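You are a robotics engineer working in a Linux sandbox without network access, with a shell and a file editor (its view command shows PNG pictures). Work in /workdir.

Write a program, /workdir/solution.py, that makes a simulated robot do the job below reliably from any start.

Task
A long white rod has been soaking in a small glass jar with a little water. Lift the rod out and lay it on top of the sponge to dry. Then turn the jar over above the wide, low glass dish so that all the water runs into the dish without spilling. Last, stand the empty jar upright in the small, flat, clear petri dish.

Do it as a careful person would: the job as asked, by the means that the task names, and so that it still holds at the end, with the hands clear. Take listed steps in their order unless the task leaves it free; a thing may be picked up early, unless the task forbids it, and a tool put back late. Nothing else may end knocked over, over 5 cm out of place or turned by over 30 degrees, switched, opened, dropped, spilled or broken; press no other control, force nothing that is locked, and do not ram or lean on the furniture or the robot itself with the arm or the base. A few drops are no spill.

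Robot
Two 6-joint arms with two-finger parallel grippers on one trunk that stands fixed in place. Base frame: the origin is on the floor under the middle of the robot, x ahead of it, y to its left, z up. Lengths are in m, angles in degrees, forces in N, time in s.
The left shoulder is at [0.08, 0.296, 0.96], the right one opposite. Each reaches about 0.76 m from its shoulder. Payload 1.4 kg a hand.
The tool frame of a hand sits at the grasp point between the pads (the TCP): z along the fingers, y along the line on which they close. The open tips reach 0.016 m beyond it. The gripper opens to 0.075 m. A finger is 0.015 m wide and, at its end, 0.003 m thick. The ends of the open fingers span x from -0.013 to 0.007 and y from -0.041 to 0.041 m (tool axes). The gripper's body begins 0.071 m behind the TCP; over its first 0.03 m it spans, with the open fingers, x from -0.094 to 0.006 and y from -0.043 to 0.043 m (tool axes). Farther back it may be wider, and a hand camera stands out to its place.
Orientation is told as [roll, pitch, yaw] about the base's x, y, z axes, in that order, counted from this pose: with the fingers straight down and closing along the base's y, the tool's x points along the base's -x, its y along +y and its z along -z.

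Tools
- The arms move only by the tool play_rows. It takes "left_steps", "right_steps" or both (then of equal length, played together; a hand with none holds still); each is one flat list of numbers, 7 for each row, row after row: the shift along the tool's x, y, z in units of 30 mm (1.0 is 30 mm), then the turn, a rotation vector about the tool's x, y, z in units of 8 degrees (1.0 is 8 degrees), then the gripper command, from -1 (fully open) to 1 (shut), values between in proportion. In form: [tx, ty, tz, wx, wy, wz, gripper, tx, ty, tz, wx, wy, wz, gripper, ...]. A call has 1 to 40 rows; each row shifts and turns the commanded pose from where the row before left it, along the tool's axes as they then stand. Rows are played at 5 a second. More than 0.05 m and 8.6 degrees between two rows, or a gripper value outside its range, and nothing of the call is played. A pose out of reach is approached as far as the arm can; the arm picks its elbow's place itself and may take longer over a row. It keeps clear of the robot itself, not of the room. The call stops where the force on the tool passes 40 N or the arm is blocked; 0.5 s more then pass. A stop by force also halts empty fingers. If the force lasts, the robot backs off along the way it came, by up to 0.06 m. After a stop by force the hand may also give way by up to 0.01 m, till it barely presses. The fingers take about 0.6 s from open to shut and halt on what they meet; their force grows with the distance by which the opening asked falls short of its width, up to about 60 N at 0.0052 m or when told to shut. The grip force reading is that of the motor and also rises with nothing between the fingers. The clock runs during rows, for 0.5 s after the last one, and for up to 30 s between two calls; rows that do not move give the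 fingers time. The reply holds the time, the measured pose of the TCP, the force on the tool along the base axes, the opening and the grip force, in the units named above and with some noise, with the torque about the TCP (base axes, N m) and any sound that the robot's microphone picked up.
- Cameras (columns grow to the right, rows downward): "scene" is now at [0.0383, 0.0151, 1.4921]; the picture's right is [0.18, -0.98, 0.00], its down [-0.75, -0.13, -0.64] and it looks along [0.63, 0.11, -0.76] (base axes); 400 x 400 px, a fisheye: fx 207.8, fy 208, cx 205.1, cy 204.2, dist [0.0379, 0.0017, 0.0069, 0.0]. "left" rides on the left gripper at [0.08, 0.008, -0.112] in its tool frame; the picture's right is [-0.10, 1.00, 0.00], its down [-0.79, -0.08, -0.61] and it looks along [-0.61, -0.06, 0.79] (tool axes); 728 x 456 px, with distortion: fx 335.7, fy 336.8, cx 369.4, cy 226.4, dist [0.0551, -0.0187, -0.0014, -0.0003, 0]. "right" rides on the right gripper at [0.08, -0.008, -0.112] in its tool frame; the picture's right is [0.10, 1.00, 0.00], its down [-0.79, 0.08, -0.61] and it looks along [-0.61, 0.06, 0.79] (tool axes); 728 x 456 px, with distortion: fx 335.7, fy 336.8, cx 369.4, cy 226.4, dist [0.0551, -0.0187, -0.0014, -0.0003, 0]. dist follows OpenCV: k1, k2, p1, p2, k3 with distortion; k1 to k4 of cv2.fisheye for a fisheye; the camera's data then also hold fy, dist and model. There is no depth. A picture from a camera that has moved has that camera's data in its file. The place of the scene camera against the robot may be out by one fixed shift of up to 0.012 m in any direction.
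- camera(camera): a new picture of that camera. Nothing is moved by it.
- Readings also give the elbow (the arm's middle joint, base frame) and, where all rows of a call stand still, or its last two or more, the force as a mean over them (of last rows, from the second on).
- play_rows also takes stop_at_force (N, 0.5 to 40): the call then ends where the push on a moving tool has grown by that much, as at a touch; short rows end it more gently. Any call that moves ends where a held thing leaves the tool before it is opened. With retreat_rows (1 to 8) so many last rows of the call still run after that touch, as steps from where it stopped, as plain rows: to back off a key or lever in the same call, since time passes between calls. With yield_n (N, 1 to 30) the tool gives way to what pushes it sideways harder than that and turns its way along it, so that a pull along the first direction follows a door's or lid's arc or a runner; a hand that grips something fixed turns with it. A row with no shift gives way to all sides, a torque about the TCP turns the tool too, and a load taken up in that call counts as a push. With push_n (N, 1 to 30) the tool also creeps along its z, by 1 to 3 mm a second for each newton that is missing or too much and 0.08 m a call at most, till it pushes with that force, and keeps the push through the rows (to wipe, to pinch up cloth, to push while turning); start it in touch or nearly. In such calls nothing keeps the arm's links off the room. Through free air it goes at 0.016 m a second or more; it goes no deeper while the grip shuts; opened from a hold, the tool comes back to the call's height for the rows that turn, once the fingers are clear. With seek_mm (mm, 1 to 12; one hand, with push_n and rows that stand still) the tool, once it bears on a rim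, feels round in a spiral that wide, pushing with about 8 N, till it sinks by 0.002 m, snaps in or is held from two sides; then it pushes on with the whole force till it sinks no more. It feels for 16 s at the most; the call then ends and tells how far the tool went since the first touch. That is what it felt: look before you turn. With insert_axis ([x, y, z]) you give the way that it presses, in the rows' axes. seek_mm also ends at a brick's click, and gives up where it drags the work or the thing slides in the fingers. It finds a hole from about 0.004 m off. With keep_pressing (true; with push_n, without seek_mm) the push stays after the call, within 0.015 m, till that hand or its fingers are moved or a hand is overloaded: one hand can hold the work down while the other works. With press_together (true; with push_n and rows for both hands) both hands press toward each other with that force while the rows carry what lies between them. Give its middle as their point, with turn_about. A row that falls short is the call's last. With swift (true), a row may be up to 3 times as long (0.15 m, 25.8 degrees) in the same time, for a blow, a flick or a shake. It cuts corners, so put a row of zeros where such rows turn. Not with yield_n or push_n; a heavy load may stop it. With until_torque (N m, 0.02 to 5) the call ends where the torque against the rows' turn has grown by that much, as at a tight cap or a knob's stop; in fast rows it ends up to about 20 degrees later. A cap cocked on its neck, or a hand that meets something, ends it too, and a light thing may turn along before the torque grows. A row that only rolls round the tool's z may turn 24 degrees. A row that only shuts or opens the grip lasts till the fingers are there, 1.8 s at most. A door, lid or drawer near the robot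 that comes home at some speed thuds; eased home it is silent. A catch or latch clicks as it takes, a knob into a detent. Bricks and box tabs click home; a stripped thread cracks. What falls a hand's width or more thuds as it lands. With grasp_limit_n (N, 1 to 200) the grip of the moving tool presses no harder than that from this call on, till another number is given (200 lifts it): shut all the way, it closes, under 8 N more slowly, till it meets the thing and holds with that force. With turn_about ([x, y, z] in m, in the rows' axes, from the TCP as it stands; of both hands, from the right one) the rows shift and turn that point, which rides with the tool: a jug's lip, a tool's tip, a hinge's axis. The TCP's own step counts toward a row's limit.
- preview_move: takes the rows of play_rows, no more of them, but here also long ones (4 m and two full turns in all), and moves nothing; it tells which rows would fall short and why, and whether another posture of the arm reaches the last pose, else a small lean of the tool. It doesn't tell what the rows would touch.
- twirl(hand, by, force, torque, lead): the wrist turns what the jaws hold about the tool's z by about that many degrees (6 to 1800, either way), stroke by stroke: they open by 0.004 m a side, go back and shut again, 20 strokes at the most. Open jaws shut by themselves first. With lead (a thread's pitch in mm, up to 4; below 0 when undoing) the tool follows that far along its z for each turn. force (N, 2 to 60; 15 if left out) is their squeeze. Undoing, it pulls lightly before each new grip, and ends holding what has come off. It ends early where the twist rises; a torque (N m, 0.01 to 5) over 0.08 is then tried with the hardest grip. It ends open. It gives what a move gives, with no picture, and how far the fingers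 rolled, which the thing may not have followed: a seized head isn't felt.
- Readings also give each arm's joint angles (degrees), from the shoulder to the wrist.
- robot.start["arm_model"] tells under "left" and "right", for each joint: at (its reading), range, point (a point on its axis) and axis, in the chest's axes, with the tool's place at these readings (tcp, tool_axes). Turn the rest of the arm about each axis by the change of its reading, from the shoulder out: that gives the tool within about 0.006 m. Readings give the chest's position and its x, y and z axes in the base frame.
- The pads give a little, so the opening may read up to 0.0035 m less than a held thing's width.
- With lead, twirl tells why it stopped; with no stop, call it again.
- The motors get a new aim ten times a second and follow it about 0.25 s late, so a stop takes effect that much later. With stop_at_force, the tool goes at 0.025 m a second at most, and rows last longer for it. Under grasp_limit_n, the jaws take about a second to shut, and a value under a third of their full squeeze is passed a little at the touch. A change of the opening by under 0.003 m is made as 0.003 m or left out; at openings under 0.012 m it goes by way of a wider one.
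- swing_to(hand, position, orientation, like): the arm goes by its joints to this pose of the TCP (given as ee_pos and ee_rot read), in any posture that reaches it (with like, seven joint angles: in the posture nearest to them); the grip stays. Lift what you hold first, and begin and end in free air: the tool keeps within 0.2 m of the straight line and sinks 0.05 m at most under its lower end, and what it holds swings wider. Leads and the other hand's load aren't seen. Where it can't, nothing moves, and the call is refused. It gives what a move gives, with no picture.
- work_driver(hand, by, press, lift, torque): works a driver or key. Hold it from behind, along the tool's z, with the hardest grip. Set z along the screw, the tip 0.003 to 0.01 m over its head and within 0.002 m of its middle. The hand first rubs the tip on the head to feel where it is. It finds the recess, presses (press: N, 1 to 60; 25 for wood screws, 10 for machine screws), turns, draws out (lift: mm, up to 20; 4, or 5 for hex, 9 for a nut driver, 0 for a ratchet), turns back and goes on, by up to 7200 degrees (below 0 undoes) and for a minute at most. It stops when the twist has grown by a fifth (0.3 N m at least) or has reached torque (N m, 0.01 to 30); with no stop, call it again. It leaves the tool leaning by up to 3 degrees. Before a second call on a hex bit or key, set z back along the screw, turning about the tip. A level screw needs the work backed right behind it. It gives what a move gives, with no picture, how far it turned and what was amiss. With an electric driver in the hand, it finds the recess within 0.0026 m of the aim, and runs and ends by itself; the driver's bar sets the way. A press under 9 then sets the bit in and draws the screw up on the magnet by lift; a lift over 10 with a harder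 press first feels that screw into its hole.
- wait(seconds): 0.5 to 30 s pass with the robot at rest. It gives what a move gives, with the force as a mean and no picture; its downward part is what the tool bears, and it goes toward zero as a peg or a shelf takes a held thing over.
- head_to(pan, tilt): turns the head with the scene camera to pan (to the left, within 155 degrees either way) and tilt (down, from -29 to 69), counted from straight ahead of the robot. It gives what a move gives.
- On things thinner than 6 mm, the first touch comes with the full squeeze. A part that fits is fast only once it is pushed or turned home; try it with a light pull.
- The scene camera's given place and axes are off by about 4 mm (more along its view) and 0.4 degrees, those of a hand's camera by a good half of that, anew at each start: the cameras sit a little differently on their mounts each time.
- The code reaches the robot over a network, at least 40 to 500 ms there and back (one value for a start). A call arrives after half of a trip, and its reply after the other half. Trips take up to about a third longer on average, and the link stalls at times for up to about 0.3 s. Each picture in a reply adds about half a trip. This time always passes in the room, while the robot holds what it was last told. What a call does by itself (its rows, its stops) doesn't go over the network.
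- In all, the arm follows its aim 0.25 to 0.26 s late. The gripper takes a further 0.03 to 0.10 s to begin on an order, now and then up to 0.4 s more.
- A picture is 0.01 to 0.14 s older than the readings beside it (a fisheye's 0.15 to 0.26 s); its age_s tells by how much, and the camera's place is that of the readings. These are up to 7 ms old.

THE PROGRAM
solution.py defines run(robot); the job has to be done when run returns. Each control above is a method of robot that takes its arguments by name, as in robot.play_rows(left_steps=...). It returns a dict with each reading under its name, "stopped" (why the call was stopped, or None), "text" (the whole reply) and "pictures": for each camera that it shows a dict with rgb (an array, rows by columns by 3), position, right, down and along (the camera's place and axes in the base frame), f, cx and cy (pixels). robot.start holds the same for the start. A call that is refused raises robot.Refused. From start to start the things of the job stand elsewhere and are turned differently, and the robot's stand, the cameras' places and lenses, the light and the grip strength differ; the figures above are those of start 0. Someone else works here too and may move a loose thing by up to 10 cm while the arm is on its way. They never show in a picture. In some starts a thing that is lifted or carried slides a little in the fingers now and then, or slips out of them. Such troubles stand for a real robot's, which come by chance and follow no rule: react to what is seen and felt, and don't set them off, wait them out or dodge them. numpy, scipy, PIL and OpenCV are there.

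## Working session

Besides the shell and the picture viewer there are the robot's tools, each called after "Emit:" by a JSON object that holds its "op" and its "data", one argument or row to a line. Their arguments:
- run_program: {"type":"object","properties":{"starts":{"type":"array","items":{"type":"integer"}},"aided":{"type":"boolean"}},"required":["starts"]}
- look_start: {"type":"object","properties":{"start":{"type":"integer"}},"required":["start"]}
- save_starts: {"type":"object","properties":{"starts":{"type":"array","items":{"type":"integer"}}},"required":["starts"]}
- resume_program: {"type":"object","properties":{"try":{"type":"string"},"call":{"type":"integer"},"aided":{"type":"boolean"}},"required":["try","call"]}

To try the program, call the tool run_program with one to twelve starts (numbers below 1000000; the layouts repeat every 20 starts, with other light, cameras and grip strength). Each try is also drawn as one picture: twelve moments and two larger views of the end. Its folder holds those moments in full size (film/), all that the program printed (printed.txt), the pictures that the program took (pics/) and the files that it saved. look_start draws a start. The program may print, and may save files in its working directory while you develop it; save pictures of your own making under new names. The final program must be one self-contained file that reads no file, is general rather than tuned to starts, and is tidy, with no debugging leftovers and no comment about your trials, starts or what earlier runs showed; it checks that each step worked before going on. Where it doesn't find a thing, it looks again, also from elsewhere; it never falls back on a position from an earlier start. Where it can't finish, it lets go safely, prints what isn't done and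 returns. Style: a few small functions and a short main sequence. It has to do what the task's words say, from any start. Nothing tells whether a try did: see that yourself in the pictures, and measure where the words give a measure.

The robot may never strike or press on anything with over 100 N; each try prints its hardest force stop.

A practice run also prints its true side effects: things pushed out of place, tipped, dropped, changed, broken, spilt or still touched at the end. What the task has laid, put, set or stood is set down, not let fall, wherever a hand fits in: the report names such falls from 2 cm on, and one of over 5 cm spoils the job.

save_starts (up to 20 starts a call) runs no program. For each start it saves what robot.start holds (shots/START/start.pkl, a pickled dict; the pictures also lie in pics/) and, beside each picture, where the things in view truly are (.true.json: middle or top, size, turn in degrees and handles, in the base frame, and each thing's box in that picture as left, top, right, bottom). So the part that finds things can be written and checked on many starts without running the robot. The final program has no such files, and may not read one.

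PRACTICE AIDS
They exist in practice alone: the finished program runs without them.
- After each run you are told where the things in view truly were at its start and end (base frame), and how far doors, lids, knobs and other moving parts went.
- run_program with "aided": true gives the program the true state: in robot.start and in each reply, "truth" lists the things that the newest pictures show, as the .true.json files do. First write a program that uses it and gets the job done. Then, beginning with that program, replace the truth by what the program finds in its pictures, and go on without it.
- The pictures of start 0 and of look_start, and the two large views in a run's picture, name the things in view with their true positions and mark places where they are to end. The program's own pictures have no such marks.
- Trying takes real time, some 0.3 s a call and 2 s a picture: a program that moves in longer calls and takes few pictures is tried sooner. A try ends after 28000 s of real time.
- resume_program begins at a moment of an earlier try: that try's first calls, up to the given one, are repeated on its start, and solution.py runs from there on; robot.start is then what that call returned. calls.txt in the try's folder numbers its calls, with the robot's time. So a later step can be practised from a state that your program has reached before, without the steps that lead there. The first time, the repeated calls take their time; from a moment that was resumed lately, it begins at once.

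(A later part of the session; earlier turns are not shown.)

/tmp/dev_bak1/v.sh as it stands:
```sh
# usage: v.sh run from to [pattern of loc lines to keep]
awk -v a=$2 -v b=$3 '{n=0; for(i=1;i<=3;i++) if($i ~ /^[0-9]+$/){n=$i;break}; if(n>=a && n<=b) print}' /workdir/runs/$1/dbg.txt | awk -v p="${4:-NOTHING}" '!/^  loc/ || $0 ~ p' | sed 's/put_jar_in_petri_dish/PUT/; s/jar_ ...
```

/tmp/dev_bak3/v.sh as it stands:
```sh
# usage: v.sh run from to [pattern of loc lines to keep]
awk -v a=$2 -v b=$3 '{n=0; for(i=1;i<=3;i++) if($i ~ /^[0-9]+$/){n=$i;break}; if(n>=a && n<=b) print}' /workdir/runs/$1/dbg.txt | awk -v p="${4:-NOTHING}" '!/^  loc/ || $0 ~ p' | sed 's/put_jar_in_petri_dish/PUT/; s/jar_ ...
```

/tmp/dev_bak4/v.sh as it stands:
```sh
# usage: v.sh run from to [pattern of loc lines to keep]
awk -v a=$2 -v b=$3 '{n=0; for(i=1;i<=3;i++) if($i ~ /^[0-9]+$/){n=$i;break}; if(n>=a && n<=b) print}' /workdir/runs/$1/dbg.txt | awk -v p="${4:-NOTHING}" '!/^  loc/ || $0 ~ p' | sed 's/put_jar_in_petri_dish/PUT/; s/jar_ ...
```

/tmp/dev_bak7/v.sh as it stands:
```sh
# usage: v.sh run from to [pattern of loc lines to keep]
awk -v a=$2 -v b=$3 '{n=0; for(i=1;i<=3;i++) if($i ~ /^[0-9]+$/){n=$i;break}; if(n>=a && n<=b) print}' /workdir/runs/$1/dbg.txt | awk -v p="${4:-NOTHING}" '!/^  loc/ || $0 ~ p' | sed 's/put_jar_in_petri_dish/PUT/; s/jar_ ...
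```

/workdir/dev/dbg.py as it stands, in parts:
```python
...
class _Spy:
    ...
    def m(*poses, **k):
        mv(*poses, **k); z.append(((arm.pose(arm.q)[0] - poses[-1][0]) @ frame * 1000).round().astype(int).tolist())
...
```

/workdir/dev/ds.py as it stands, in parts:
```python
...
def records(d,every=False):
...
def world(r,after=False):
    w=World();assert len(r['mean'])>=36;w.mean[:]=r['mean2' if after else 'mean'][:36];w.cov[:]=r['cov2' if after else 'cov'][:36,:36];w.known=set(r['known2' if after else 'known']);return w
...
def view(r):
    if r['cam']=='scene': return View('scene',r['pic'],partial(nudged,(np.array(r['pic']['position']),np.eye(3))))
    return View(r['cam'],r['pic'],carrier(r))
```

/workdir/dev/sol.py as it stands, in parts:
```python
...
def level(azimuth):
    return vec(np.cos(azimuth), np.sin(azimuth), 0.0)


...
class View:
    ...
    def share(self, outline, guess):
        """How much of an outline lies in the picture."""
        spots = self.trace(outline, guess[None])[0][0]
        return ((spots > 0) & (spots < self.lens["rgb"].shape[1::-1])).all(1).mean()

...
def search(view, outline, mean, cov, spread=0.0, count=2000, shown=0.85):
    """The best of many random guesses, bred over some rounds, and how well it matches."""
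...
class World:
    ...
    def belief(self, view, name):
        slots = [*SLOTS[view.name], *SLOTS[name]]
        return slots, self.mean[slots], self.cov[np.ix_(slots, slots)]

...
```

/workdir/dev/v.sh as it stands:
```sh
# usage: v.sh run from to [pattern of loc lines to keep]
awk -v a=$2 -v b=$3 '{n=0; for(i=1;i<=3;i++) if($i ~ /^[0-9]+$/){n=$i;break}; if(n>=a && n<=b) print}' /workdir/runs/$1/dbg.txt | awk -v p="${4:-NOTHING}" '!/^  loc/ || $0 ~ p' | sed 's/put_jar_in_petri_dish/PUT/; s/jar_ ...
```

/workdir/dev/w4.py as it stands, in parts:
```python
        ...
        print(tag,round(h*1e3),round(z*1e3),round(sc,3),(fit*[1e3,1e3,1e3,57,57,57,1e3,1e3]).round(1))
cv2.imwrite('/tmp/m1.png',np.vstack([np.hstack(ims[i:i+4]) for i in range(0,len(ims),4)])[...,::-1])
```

Emit:
{"op": "run_program", "data": {
  "starts": [312,313,314,315,316,317,318,319,320,322,323,337],
  "aided": true
}}

```text
start 312: the program ran to its end; ended at 405 s after 158 calls; force stops 0; side effects: none; picture: runs/082_start312/film.png
truly, at the start (base frame, m): white stirring rod middle [0.651, -0.029, 0.98], turned -45.0 degrees; sponge middle [0.515, -0.071, 0.896]; rod jar middle [0.636, -0.014, 0.935], turned -45.0 degrees; crystallising dish middle [0.562, 0.18, 0.922], turned -45.0 degrees; petri dish middle [0.591, -0.236, 0.887], turned 128.0 degrees; lab wipes box middle [0.545, 0.468, 1.051], turned -56.0 degrees; masking tape roll middle [0.771, -0.255, 0.904], turned -45.0 degrees
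truly, at the end (base frame, m): white stirring rod middle [0.513, -0.062, 0.916], turned -169.0 degrees; sponge middle [0.515, -0.071, 0.896]; rod jar middle [0.6, -0.236, 0.939], turned -65.0 degrees; crystallising dish middle [0.562, 0.18, 0.922], turned -45.0 degrees; petri dish middle [0.593, -0.236, 0.887], turned 129.0 degrees; lab wipes box middle [0.545, 0.468, 1.051], turned -56.0 degrees
truly, parts that move: grey spray bottle trigger turns from 0 (shut) to 20 (open) degrees: -0 at the start, -0 to -0 on the way, -0 at the end
trouble at 64 the jar has slid
trouble at 88 the jar has slid

start 313: the program ran to its end; ended at 304 s after 112 calls; force stops 0; side effects: none; picture: runs/082_start313/film.png
truly, at the start (base frame, m): white stirring rod middle [0.616, -0.064, 0.98], turned -45.0 degrees; sponge middle [0.474, -0.082, 0.896]; rod jar middle [0.601, -0.049, 0.935], turned -45.0 degrees; crystallising dish middle [0.5, 0.161, 0.922], turned 141.0 degrees; petri dish middle [0.605, -0.195, 0.887], turned 139.0 degrees; lab wipes box middle [0.51, 0.433, 1.051], turned -56.0 degrees; masking tape roll middle [0.736, -0.29, 0.904], turned -45.0 degrees
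truly, at the end (base frame, m): white stirring rod middle [0.477, -0.087, 0.916], turned 50.0 degrees; sponge middle [0.474, -0.082, 0.896]; rod jar middle [0.604, -0.19, 0.939], turned -74.0 degrees; crystallising dish middle [0.5, 0.161, 0.922], turned 141.0 degrees; petri dish middle [0.605, -0.195, 0.887], turned 139.0 degrees; lab wipes box middle [0.51, 0.433, 1.051], turned -56.0 degrees
truly, parts that move: grey spray bottle trigger turns from 0 (shut) to 20 (open) degrees: -0 at the start, -0 to -0 on the way, -0 at the end

start 314: the program ran to its end; ended at 324 s after 122 calls; force stops 0; side effects: none; picture: runs/082_start314/film.png
truly, at the start (base frame, m): white stirring rod middle [0.651, -0.029, 0.98], turned -45.0 degrees; sponge middle [0.501, 0.026, 0.896]; rod jar middle [0.636, -0.014, 0.935], turned -45.0 degrees; crystallising dish middle [0.593, 0.185, 0.922], turned 134.0 degrees; petri dish middle [0.555, -0.17, 0.887], turned 35.0 degrees; lab wipes box middle [0.545, 0.468, 1.051], turned -56.0 degrees; masking tape roll middle [0.771, -0.255, 0.904], turned -45.0 degrees
truly, at the end (base frame, m): white stirring rod middle [0.499, 0.028, 0.916], turned -149.0 degrees; sponge middle [0.501, 0.026, 0.896]; rod jar middle [0.554, -0.174, 0.939], turned -57.0 degrees; crystallising dish middle [0.593, 0.185, 0.922], turned 134.0 degrees; petri dish middle [0.555, -0.17, 0.887], turned 35.0 degrees; lab wipes box middle [0.545, 0.468, 1.051], turned -56.0 degrees

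start 315: the program ran to its end; ended at 319 s after 116 calls; force stops 0; side effects: none; picture: runs/082_start315/film.png
truly, at the start (base frame, m): white stirring rod middle [0.616, 0.007, 0.98], turned -45.0 degrees; sponge middle [0.453, 0.075, 0.896]; rod jar middle [0.601, 0.021, 0.935], turned -45.0 degrees; crystallising dish middle [0.562, 0.2, 0.922], turned 132.0 degrees; petri dish middle [0.531, -0.111, 0.887], turned -46.0 degrees; lab wipes box middle [0.51, 0.504, 1.051], turned -56.0 degrees; masking tape roll middle [0.736, -0.22, 0.904], turned -45.0 degrees; yellow spray bottle middle [0.679, -0.607, 1.06], turned -10.0 degrees
truly, at the end (base frame, m): white stirring rod middle [0.444, 0.08, 0.916], turned -139.0 degrees; sponge middle [0.453, 0.075, 0.896]; rod jar middle [0.532, -0.112, 0.939], turned -54.0 degrees; crystallising dish middle [0.562, 0.2, 0.922], turned 132.0 degrees; petri dish middle [0.532, -0.111, 0.887], turned -46.0 degrees; lab wipes box middle [0.51, 0.504, 1.051], turned -56.0 degrees

start 316: the program ran to its end; ended at 292 s after 111 calls; force stops 0; side effects: none; picture: runs/082_start316/film.png
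truly, at the start (base frame, m): white stirring rod middle [0.651, -0.099, 0.98], turned -45.0 degrees; sponge middle [0.52, -0.113, 0.896]; rod jar middle [0.636, -0.085, 0.935], turned -45.0 degrees; crystallising dish middle [0.586, 0.086, 0.922], turned 141.0 degrees; petri dish middle [0.552, -0.296, 0.887], turned -39.0 degrees; lab wipes box middle [0.545, 0.398, 1.051], turned -56.0 degrees; masking tape roll middle [0.771, -0.326, 0.904], turned -45.0 degrees; grey spray bottle middle [0.607, 0.573, 1.035], turned -55.0 degrees
truly, at the end (base frame, m): white stirring rod middle [0.526, -0.112, 0.916], turned 31.0 degrees; sponge middle [0.52, -0.113, 0.896]; rod jar middle [0.556, -0.297, 0.939], turned -71.0 degrees; crystallising dish middle [0.586, 0.086, 0.922], turned 141.0 degrees; petri dish middle [0.553, -0.296, 0.887], turned -39.0 degrees; lab wipes box middle [0.545, 0.398, 1.051], turned -56.0 degrees; grey spray bottle middle [0.607, 0.573, 1.035], turned -55.0 degrees

start 317: the program ran to its end; ended at 285 s after 112 calls; force stops 0; side effects: none; picture: runs/082_start317/film.png
truly, at the start (base frame, m): white stirring rod middle [0.651, 0.042, 0.98], turned -45.0 degrees; sponge middle [0.535, -0.008, 0.896]; rod jar middle [0.636, 0.057, 0.935], turned -45.0 degrees; crystallising dish middle [0.562, 0.251, 0.922], turned -45.0 degrees; petri dish middle [0.574, -0.164, 0.887], turned 51.0 degrees; lab wipes box middle [0.545, 0.539, 1.051], turned -56.0 degrees; masking tape roll middle [0.771, -0.184, 0.904], turned -45.0 degrees; yellow spray bottle middle [0.715, -0.571, 1.06], turned -10.0 degrees
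truly, at the end (base frame, m): white stirring rod middle [0.535, -0.008, 0.916], turned 38.0 degrees; sponge middle [0.535, -0.008, 0.896]; rod jar middle [0.577, -0.169, 0.939], turned -62.0 degrees; crystallising dish middle [0.562, 0.251, 0.922], turned -45.0 degrees; petri dish middle [0.574, -0.164, 0.887], turned 51.0 degrees; lab wipes box middle [0.545, 0.539, 1.051], turned -56.0 degrees

start 318: the program ran to its end; ended at 406 s after 157 calls; force stops 0; side effects: none; picture: runs/082_start318/film.png
truly, at the start (base frame, m): white stirring rod middle [0.651, -0.029, 0.98], turned -45.0 degrees; sponge middle [0.514, 0.015, 0.896]; rod jar middle [0.636, -0.014, 0.935], turned -45.0 degrees; crystallising dish middle [0.595, 0.19, 0.922], turned 137.0 degrees; petri dish middle [0.561, -0.171, 0.887], turned 51.0 degrees; lab wipes box middle [0.545, 0.468, 1.051], turned -56.0 degrees; masking tape roll middle [0.771, -0.255, 0.904], turned -45.0 degrees
truly, at the end (base frame, m): white stirring rod middle [0.514, 0.014, 0.916], turned 41.0 degrees; sponge middle [0.514, 0.015, 0.896]; rod jar middle [0.564, -0.171, 0.939], turned -58.0 degrees; crystallising dish middle [0.595, 0.19, 0.922], turned 137.0 degrees; petri dish middle [0.561, -0.171, 0.887], turned 51.0 degrees; lab wipes box middle [0.545, 0.468, 1.051], turned -56.0 degrees
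trouble at 79 the jar has slid

start 319: the program ran to its end; ended at 322 s after 111 calls; force stops 0; side effects: none; picture: runs/082_start319/film.png
truly, at the start (base frame, m): white stirring rod middle [0.616, -0.064, 0.98], turned -45.0 degrees; sponge middle [0.453, -0.042, 0.896]; rod jar middle [0.601, -0.049, 0.935], turned -45.0 degrees; crystallising dish middle [0.552, 0.122, 0.922], turned 51.0 degrees; petri dish middle [0.534, -0.19, 0.887], turned -135.0 degrees; lab wipes box middle [0.51, 0.433, 1.051], turned -56.0 degrees; masking tape roll middle [0.736, -0.29, 0.904], turned -45.0 degrees
truly, at the end (base frame, m): white stirring rod middle [0.45, -0.04, 0.916], turned -120.0 degrees; sponge middle [0.453, -0.042, 0.896]; rod jar middle [0.533, -0.188, 0.939], turned -59.0 degrees; crystallising dish middle [0.552, 0.122, 0.922], turned 50.0 degrees; petri dish middle [0.534, -0.19, 0.887], turned -135.0 degrees; lab wipes box middle [0.51, 0.433, 1.051], turned -56.0 degrees

start 320: the program ran to its end; ended at 300 s after 110 calls; force stops 0; side effects: none; picture: runs/082_start320/film.png
truly, at the start (base frame, m): white stirring rod middle [0.616, -0.064, 0.98], turned -45.0 degrees; sponge middle [0.492, -0.116, 0.896]; rod jar middle [0.601, -0.049, 0.935], turned -45.0 degrees; crystallising dish middle [0.506, 0.144, 0.922], turned 50.0 degrees; petri dish middle [0.618, -0.192, 0.887], turned 109.0 degrees; lab wipes box middle [0.51, 0.433, 1.051], turned -56.0 degrees; masking tape roll middle [0.736, -0.29, 0.904], turned -45.0 degrees
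truly, at the end (base frame, m): white stirring rod middle [0.49, -0.113, 0.916], turned -168.0 degrees; sponge middle [0.492, -0.116, 0.896]; rod jar middle [0.618, -0.196, 0.939], turned -52.0 degrees; crystallising dish middle [0.506, 0.144, 0.922], turned 50.0 degrees; petri dish middle [0.618, -0.192, 0.887], turned 109.0 degrees; lab wipes box middle [0.51, 0.433, 1.051], turned -56.0 degrees

start 322: the program ran to its end; ended at 465 s after 161 calls; force stops 0; side effects: none; picture: runs/082_start322/film.png
truly, at the start (base frame, m): white stirring rod middle [0.651, -0.029, 0.98], turned -45.0 degrees; sponge middle [0.583, -0.146, 0.896]; rod jar middle [0.636, -0.014, 0.935], turned -45.0 degrees; crystallising dish middle [0.583, 0.156, 0.922], turned -42.0 degrees; petri dish middle [0.728, -0.108, 0.887], turned 132.0 degrees; lab wipes box middle [0.545, 0.468, 1.051], turned -56.0 degrees; masking tape roll middle [0.771, -0.255, 0.904], turned -45.0 degrees
truly, at the end (base frame, m): white stirring rod middle [0.587, -0.157, 0.916], turned 30.0 degrees; sponge middle [0.583, -0.146, 0.896]; rod jar middle [0.73, -0.106, 0.939], turned -56.0 degrees; crystallising dish middle [0.583, 0.156, 0.922], turned -42.0 degrees; petri dish middle [0.733, -0.107, 0.887], turned 133.0 degrees; lab wipes box middle [0.545, 0.468, 1.051], turned -56.0 degrees

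start 323: the program ran to its end; ended at 661 s after 268 calls; force stops 0; side effects: none; picture: runs/082_start323/film.png
truly, at the start (base frame, m): white stirring rod middle [0.686, 0.007, 0.98], turned -45.0 degrees; sponge middle [0.584, -0.048, 0.896]; rod jar middle [0.672, 0.021, 0.935], turned -45.0 degrees; crystallising dish middle [0.658, 0.223, 0.922], turned 50.0 degrees; petri dish middle [0.627, -0.176, 0.887], turned 38.0 degrees; lab wipes box middle [0.581, 0.504, 1.051], turned -56.0 degrees; masking tape roll middle [0.806, -0.22, 0.904], turned -45.0 degrees
truly, at the end (base frame, m): white stirring rod middle [0.583, -0.05, 0.916], turned 50.0 degrees; sponge middle [0.584, -0.048, 0.896]; rod jar middle [0.629, -0.177, 0.939], turned -63.0 degrees; crystallising dish middle [0.658, 0.223, 0.922], turned 50.0 degrees; petri dish middle [0.633, -0.179, 0.887], turned 38.0 degrees; lab wipes box middle [0.581, 0.504, 1.051], turned -56.0 degrees
trouble at 56 the jar can't be taken to its next place
trouble at 164 the jar didn't get down to the petri dish's floor
trouble at 195 the jar can't be taken to its next place

start 337: the program ran to its end; ended at 296 s after 109 calls; force stops 0; side effects: none; picture: runs/082_start337/film.png
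truly, at the start (base frame, m): white stirring rod middle [0.651, 0.042, 0.98], turned -45.0 degrees; sponge middle [0.535, -0.008, 0.896]; rod jar middle [0.636, 0.057, 0.935], turned -45.0 degrees; crystallising dish middle [0.562, 0.251, 0.922], turned -45.0 degrees; petri dish middle [0.574, -0.164, 0.887], turned 51.0 degrees; lab wipes box middle [0.545, 0.539, 1.051], turned -56.0 degrees; masking tape roll middle [0.771, -0.184, 0.904], turned -45.0 degrees; yellow spray bottle middle [0.715, -0.571, 1.06], turned -10.0 degrees
truly, at the end (base frame, m): white stirring rod middle [0.533, -0.007, 0.916], turned 40.0 degrees; sponge middle [0.535, -0.008, 0.896]; rod jar middle [0.572, -0.165, 0.939], turned -57.0 degrees; crystallising dish middle [0.562, 0.251, 0.922], turned -45.0 degrees; petri dish middle [0.575, -0.164, 0.887], turned 50.0 degrees; lab wipes box middle [0.545, 0.539, 1.051], turned -56.0 degrees
```

```bash
cd /workdir/runs; grep -l "pour>look_again" 07[7-9]*/dbg.txt 08*/dbg.txt; grep -c "IS_IN\|jar_is_in_petri_dish" 078*/dbg.txt 08[12]*/dbg.txt | awk -F: '$2>1' ; cd ../dev; sh v.sh 081_start310 85 92 "dish" | cut -c1-110;  sh v.sh 081_start310 124 176 "petri" | cut -c1-110; sh v.sh 081_start310 55 56 "jar"
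```

```text
078_start1004/dbg.txt
078_start103/dbg.txt
078_start106/dbg.txt
081_start303/dbg.txt
081_start310/dbg.txt
082_start323/dbg.txt
078_start102/dbg.txt:2
078_start103/dbg.txt:3
081_start302/dbg.txt:2
081_start303/dbg.txt:3
081_start310/dbg.txt:7
082_start318/dbg.txt:2
082_start322/dbg.txt:2
082_start323/dbg.txt:4
 gauge 85 [0.4] was 65 hold [ 2.9 -0.3 65.7] pitch 38.2 roll -0.3 jar at [0.537 0.029 1.003] tilt 0.8 gap 0.06
== 86 238.1 empty_jar>pour
 loc 86 scene dish -- [0.21, 0.28] [0.606 0.187] [1. 2.]
== 87 238.1 empty_jar>pour>look_again>find>spot><genexpr>
 ~ 87 rod jar [0.403, 0.227, 1.099] tilt 17
 loc 88 scene dish OK [0.68, 0.68] [0.606 0.187] [1. 2.]
 loc 89 left petri dish OK [0.37] [ 0.568 -0.087] [ 2. -1.]
 loc 89 left dish -- [0.5, 0.57] [0.606 0.187] [1. 2.]
 ~ 90 rod jar [0.327, 0.181, 1.12] tilt 17
 loc 91 scene dish OK [0.69, 0.55] [0.606 0.187] [1. 2.]
 loc 92 left petri dish -- [0.18] [ 0.568 -0.087] [ 2. -1.]
 loc 92 left dish OK [0.51, 0.52] [0.606 0.187] [1. 2.]
== 124 349.9 IS_IN>find>spot><genexpr>
 loc 126 left petri dish OK [0.4, 0.41] [ 0.568 -0.087] [ 2. -1.]
 loc 129 left petri dish OK [0.4] [ 0.568 -0.087] [ 2. -1.]
 loc 132 left petri dish OK [0.44] [ 0.568 -0.087] [ 2. -1.]
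 loc 135 left petri dish -- [0.22] [ 0.568 -0.087] [ 2. -1.]
 loc 138 left petri dish -- [0.14] [ 0.568 -0.087] [ 2. -1.]
== 139 378.2 IS_IN>find>spot
 loc 141 left petri dish OK [0.63] [ 0.568 -0.087] [ 2. -1.]
 loc 144 left petri dish -- [0.1] [ 0.568 -0.087] [ 2. -1.]
== 145 393.2 IS_IN>find>spot><genexpr>
 loc 147 left petri dish OK [0.38] [ 0.568 -0.087] [ 2. -1.]
 loc 150 left petri dish -- [0.24] [ 0.568 -0.087] [ 2. -1.]
 loc 153 left petri dish -- [0.13] [ 0.568 -0.087] [ 2. -1.]
== 154 413.7 IS_IN>find>spot
 loc 156 left petri dish OK [0.37] [ 0.568 -0.087] [ 2. -1.]
== 157 420.7 IS_IN>find>spot><genexpr>
 loc 159 left petri dish OK [0.38] [ 0.568 -0.087] [ 2. -1.]
 loc 162 left petri dish -- [0.21] [ 0.568 -0.087] [ 2. -1.]
 loc 165 left petri dish -- [0.14] [ 0.568 -0.087] [ 2. -1.]
== 166 441.2 IS_IN>find>spot
 loc 168 left petri dish OK [0.69] [ 0.568 -0.087] [ 2. -1.]
 loc 171 left petri dish -- [-0.01] [ 0.568 -0.087] [ 2. -1.]
== 172 456.2 IS_IN>find>spot><genexpr>
 loc 174 left petri dish OK [0.41] [ 0.568 -0.087] [ 2. -1.]
== 175 464.0 rod_is_drying>find_rod>spot><genexpr>
 loc 55 scene jar OK [0.71, 0.71] [ 0.64 -0.015 0. ] [ 4. -1.]
 loc 56 right jar OK [0.69, 0.69] [ 0.64 -0.015 0. ] [ 4. -1.]
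TROUBLE 56 the jar can't be taken to its next place
```

```bash
cd /workdir/dev; sh v.sh 081_start310 124 176 "jar" | grep -v "^==" | cut -c1-110 | head -40; for r in 078_start1004 078_start103 078_start106 081_start303 082_start323; do grep -B2 -m1 "pour>look_again" ../runs/$r/dbg.txt | head -1 | cut -c1-100;  grep -B1 -m1 "pour>look_again" ../runs/$r/dbg.txt | head -1 | cut -c1-100; done; python3 - <<'P'
from ds import *
ims=[]
for r in records('../runs/081_start310'):
    if r['n'] in (85,86,129,132,135,141): 
        im=r['pic']['rgb'];im=im[::-1,::-1] if r['cam']!='scene' else im
        im=cv2.resize(np.ascontiguousarray(im),(546,342) if r['cam']!='scene' else (342,342));im=np.pad(im,((0,0),(0,546-im.shape[1]),(0,0)));cv2.putText(im,str(r['n']),(5,20),0,.6,(255,0,0),2);ims.append(im)
cv2.imwrite('/tmp/m1.png',np.vstack([np.hstack(ims[:3]),np.hstack(ims[3:])])[...,::-1])
P
```

```text
 loc 125 scene jar OK [0.74, 0.74] [ 0.57 -0.087 0.004] [ 1. -1.]
 loc 126 left jar -- [0.36] [ 0.57 -0.087 0.004] [ 1. -1.]
 loc 128 scene jar OK [0.74, 0.74] [ 0.57 -0.087 0.004] [ 1. -1.]
 loc 129 left jar -- [0.31, 0.31] [ 0.57 -0.087 0.004] [ 1. -1.]
 loc 131 scene jar -- [0.33, 0.39] [ 0.57 -0.087 0.004] [ 1. -1.]
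 loc 132 left jar -- [0.31, 0.39] [ 0.57 -0.087 0.004] [ 1. -1.]
 loc 134 scene jar OK [0.74, 0.74] [ 0.57 -0.087 0.004] [ 1. -1.]
 loc 135 left jar -- [0.27, 0.34] [ 0.57 -0.087 0.004] [ 1. -1.]
 loc 137 scene jar OK [0.74, 0.74] [ 0.57 -0.087 0.004] [ 1. -1.]
 loc 138 left jar -- [0.23, 0.3] [ 0.57 -0.087 0.004] [ 1. -1.]
 loc 140 scene jar -- [0.42] [ 0.55 -0.17 0.004] [-19. -84.]
 loc 141 left jar -- [0.33] [ 0.55 -0.17 0.004] [-19. -84.]
 loc 143 scene jar JUMP [0.74] [ 0.57 -0.084 0.004] [1. 2.]
 loc 144 left jar -- [0.3, 0.34] [ 0.57 -0.084 0.004] [1. 2.]
 loc 146 scene jar -- [0.29, 0.38] [ 0.57 -0.084 0.004] [1. 2.]
 loc 147 left jar -- [0.32, 0.36] [ 0.57 -0.084 0.004] [1. 2.]
 loc 149 scene jar OK [0.75, 0.75] [ 0.57 -0.084 0.004] [1. 2.]
 loc 150 left jar -- [0.3, 0.32] [ 0.57 -0.084 0.004] [1. 2.]
 loc 152 scene jar OK [0.75, 0.74] [ 0.57 -0.084 0.004] [1. 2.]
 loc 153 left jar -- [0.3, 0.31] [ 0.57 -0.084 0.004] [1. 2.]
 loc 155 scene jar JUMP [0.75] [ 0.57 -0.084 0.004] [1. 2.]
 loc 156 left jar OK [0.37, 0.32] [ 0.569 -0.076 0.004] [ 0. 10.]
 loc 158 scene jar OK [0.41, 0.4] [ 0.569 -0.076 0.004] [ 0. 10.]
 loc 159 left jar -- [0.1, 0.37] [ 0.569 -0.076 0.004] [ 0. 10.]
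 loc 161 scene jar OK [0.73, 0.75] [ 0.569 -0.076 0.004] [ 0. 10.]
 loc 162 left jar -- [0.23, 0.32] [ 0.569 -0.076 0.004] [ 0. 10.]
 loc 164 scene jar OK [0.72, 0.74] [ 0.569 -0.076 0.004] [ 0. 10.]
 loc 165 left jar -- [0.25, 0.34] [ 0.569 -0.076 0.004] [ 0. 10.]
 loc 167 scene jar -- [0.36] [ 0.43 -0.2 0.004] [-139. -114.]
 loc 168 left jar -- [0.43] [ 0.43 -0.2 0.004] [-139. -114.]
 loc 170 scene jar JUMP [0.74] [ 0.57 -0.083 0.004] [1. 3.]
 loc 171 left jar -- [0.3, 0.34] [ 0.57 -0.083 0.004] [1. 3.]
 loc 173 scene jar OK [0.36, 0.39] [ 0.57 -0.083 0.004] [1. 3.]
 loc 174 left jar OK [0.35, 0.37] [ 0.576 -0.085 0.004] [7. 1.]
 loc 176 scene jar OK [0.73, 0.73] [ 0.576 -0.085 0.004] [7. 1.]
  loc 76 scene sponge OK [0.6, 0.6] [ 0.504 -0.002  0.296] [ 3. -3.]
  loc 76 scene dish -- [0.49, 0.54] [0.6   0.183] [ 4. -2.]
  loc 80 scene sponge OK [0.76, 0.76] [ 0.587 -0.048 -0.963] [ 3. -0.]
  loc 80 scene dish -- [0.19, 0.37] [0.659 0.225] [1. 2.]
  loc 77 scene sponge OK [0.75, 0.75] [ 0.505 -0.075  0.916] [ 2. -0.]
  loc 77 scene dish -- [0.13, 0.28] [0.566 0.11 ] [4. 1.]
  loc 79 scene sponge OK [0.72, 0.73] [ 0.589 -0.048 -0.962] [5. 0.]
  loc 79 scene dish -- [0.16, 0.28] [0.662 0.227] [4. 4.]
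  loc 78 scene sponge OK [0.76, 0.76] [ 0.586 -0.048 -0.97 ] [2. 0.]
  loc 78 scene dish -- [0.17, 0.36] [0.661 0.226] [3. 3.]
```

View /tmp/m1.png

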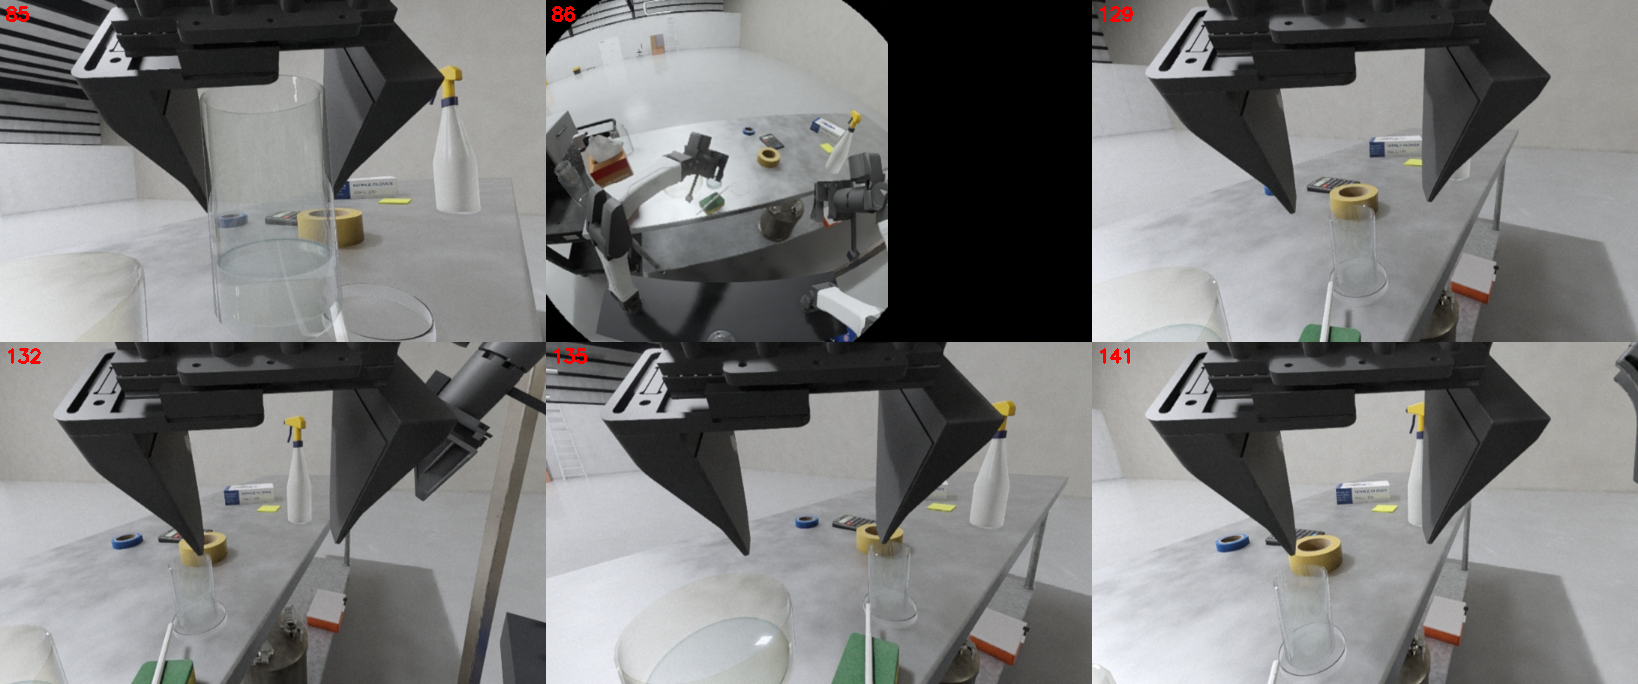

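```bash
cd /workdir/dev; cat ds.py | head -50; grep -h "~.*ing dish" ../runs/0[3-8]*/dbg.txt | head; grep -l "~.*ing dish" ../runs/0[3-8]*/dbg.txt | tr '\n' ' '
```

```text
"""records: one per picture of the logged runs (new program)"""
import pickle,glob,re,numpy as np,sol
from sol import *
NM={'sponge':'sponge','jar':'rod jar','dish':'crystallising dish','petri dish':'petri dish','rod':'white stirring rod'}
def qof(r,side):
    axes=Rotation.from_euler("xyz",r[side+"_ee_rot"],degrees=True).as_matrix()@FINGERS_DOWN
    return joints(side,np.array(r[side+"_ee_pos"]),axes)
def records(d,every=False):
    st,L=pickle.load(open(d+'/log.pkl','rb'))
    q={};gap={};T={}
    def note(r):
        for side in ('left','right'):
            if side+'_ee_pos' in r: q[side]=qof(r,side);gap[side]=r[side+'_finger_gap']
        for t in r.get('truth',[]):
            for k,n in NM.items():
                if t['name']==n: T[k]=t
    note(st);home=dict(q)
    for i,e in enumerate(L):
        note(e['reply'])
        if e['name']=='camera' or every:
            c=e['args'].get('camera'); nxt=L[min(i+1,len(L)-1)]
            yield dict(home=home,run=d,n=e['n'],name=e['name'],cam=c,pic=e['reply']['pictures'][c] if c else None,q=q.get(c),qs=dict(q),gap=dict(gap),stack=e['stack'],mean=e['mean'],cov=e['cov'],mean2=nxt['mean'],cov2=nxt['cov'],known=e['known'],known2=nxt['known'],holds=e['holds'],holds2=nxt['holds'],T=dict(T),reply=e['reply'])
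def world(r,after=False):
    w=World();assert len(r['mean'])>=36;w.mean[:]=r['mean2' if after else 'mean'][:36];w.cov[:]=r['cov2' if after else 'cov'][:36,:36];w.known=set(r['known2' if after else 'known']);return w
def draw(v,outline,g,im=None,col=(255,0,0),scale=1):
    im=np.ascontiguousarray(v.lens['rgb'] if im is None else im).copy()
    if im.shape[0]==v.lens['rgb'].shape[0] and scale>1: im=cv2.resize(im,None,fx=scale,fy=scale,interpolation=cv2.INTER_CUBIC)
    for u in v.trace(outline,g[None])[0][0]:
        if np.isfinite(u).all() and abs(u).max()<1e4: cv2.circle(im,(int(round((u[0]+.5)*scale-.5)),int(round((u[1]+.5)*scale-.5))),1,col,-1)
    return im
def up(v,im): return im if v.name=='scene' else im[::-1,::-1]

def carrier(r,side=None):
    side=side or r['cam'];q=r['qs'][side];h=r['home'][side]
    def f(e):
        p,a=tool_pose(side,q+e);return p+tool_pose(side,h)[0]-tool_pose(side,h+e)[0],a
    return f
def view(r):
    if r['cam']=='scene': return View('scene',r['pic'],partial(nudged,(np.array(r['pic']['position']),np.eye(3))))
    return View(r['cam'],r['pic'],carrier(r))
    ~ 79 ing dish [0.577, 0.141, 0.922] tilt 0
    ~ 62 ing dish [0.659, 0.173, 0.922] tilt 0
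    ~ 1 ing dish [0.595, 0.193, 0.922] tilt 0
    ~ 3 ing dish [0.591, 0.187, 0.922] tilt 0
../runs/030_start2/dbg.txt ../runs/032_start22/dbg.txt ../runs/065_start1004/dbg.txt ../runs/072_start1001/dbg.txt 
```

```bash
cd /workdir/dev; grep -B12 -A6 "~.*ing dish" ../runs/032_start22/dbg.txt | grep -v "loc.*OK" | cut -c1-120; cat > w7.py <<'P'
from ds import *
from multiprocessing import Pool
def f(d):
    last=None
    for r in records(d):
        if 'carry' in r['stack'] and 'pour' in r['stack']: last=r
        elif r['cam']=='scene' and r['stack'][1:2]==['pour'] and last is not None:
            sc=r;break
    else: return d
    r=last;w=world(r);v=view(r);_,m,c=w.belief(v,'dish');out=[]
    for sh in (0.3,):
        s=search(v,dish_outline,m,c,shown=sh)[1];bad=[]
        for rad in (0.03,0.06,0.1):
            b=[]
            for a in np.arange(8)*np.pi/4:
                mm=m.copy();mm[6:8]+=rad*level(a)[:2];b.append(search(v,dish_outline,mm,c,shown=sh)[1])
            bad.append(round(max(b),2))
        out.append('%s share %.2f sc %.2f bad %s'%(r['cam'][0],v.share(dish_outline,m),s,np.array(bad)))
    return d[8:]+' '+' '.join(out)
if __name__=='__main__':
    for x in Pool(2).imap(f,sorted(glob.glob('../runs/078*')+glob.glob('../runs/08[12]*'))): print(x)
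P
time python3 w7.py
```

```text
== 59 153.2 empty_jar>take_jar>find>spot
== 62 161.1 empty_jar>take_jar
    ~ 62 ing dish [0.659, 0.173, 0.922] tilt 0
  settle 62 1 left [-0.6 -1.5  2. ] q [27. 30. 78. 17. -1. -1.]
  loc 64 right sponge -- [-0.0] [ 0.585 -0.147 -0.745] [ 2. -1.]
  loc 64 right dish -- [0.17] [0.585 0.157] [-74. -16.]
  settle 65 1 left [-0.1 -0.6  1.7] q [27. 38. 70. 16. -0. -1.]
078_start100 r share 0.55 sc 0.81 bad [0.61 0.55 0.59]
078_start1001 r share 1.00 sc 0.41 bad [0.34 0.36 0.58]
078_start1004 r share 1.00 sc 0.49 bad [0.31 0.35 0.59]
078_start1007 r share 0.97 sc 0.60 bad [0.46 0.61 0.59]
078_start102 r share 1.00 sc 0.57 bad [0.58 0.4  0.48]
078_start103 l share 0.43 sc 0.88 bad [0.79 0.75 0.67]
078_start106 r share 0.52 sc 0.72 bad [0.66 0.68 0.62]
078_start117 r share 0.90 sc 0.54 bad [0.39 0.61 0.7 ]
078_start119 r share 1.00 sc 0.53 bad [0.49 0.56 0.44]
078_start213 r share 0.57 sc 0.68 bad [0.62 0.58 0.48]
081_start300 r share 0.55 sc 0.75 bad [0.61 0.51 0.5 ]
081_start301 r share 1.00 sc 0.47 bad [0.31 0.42 0.56]
081_start302 r share 1.00 sc 0.64 bad [0.48 0.46 0.39]
081_start303 l share 0.43 sc 0.87 bad [0.79 0.76 0.65]
081_start304 r share 1.00 sc 0.43 bad [0.42 0.32 0.61]
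081_start305 r share 1.00 sc 0.65 bad [0.35 0.37 0.53]
081_start306 r share 0.57 sc 0.67 bad [0.66 0.56 0.5 ]
081_start307 r share 1.00 sc 0.63 bad [0.44 0.59 0.58]
081_start308 r share 0.93 sc 0.64 bad [0.41 0.6  0.61]
081_start309 r share 1.00 sc 0.64 bad [0.48 0.54 0.57]
081_start310 l share 0.22 sc 0.67 bad [0.74 0.57 0.47]
081_start311 r share 1.00 sc 0.51 bad [0.32 0.39 0.55]
082_start312 r share 1.00 sc 0.63 bad [0.47 0.64 0.58]
082_start313 r share 0.58 sc 0.58 bad [0.58 0.52 0.45]
082_start314 r share 1.00 sc 0.30 bad [0.41 0.49 0.49]
082_start315 r share 1.00 sc 0.39 bad [0.43 0.41 0.62]
082_start316 r share 0.63 sc 0.64 bad [0.55 0.4  0.4 ]
082_start317 r share 0.85 sc 0.65 bad [0.54 0.66 0.75]
082_start318 r share 1.00 sc 0.38 bad [0.28 0.37 0.5 ]
082_start319 r share 0.94 sc 0.51 bad [0.47 0.6  0.44]
082_start320 r share 0.58 sc 0.55 bad [0.62 0.48 0.44]
082_start322 r share 1.00 sc 0.47 bad [0.43 0.41 0.46]
082_start323 l share 0.43 sc 0.86 bad [0.8  0.75 0.59]
082_start337 r share 0.90 sc 0.64 bad [0.57 0.64 0.74]
real	1m36.752s
user	2m57.955s
sys	0m1.295s
```

```bash
cd /workdir; ls; cmp /tmp/final_080.py dev/sol.py && echo same; wc /tmp/final_080.py solution.py; cp /tmp/final_080.py solution.py; cmp /tmp/final_080.py solution.py && echo restored
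```

```text
dev
m0.png
m1.png
m2.png
m3.png
m4.png
pics
runs
shots
solution.py
start0
same
  1287   7525  59058 /tmp/final_080.py
  1376   8115  63657 solution.py
  2663  15640 122715 total
restored
```

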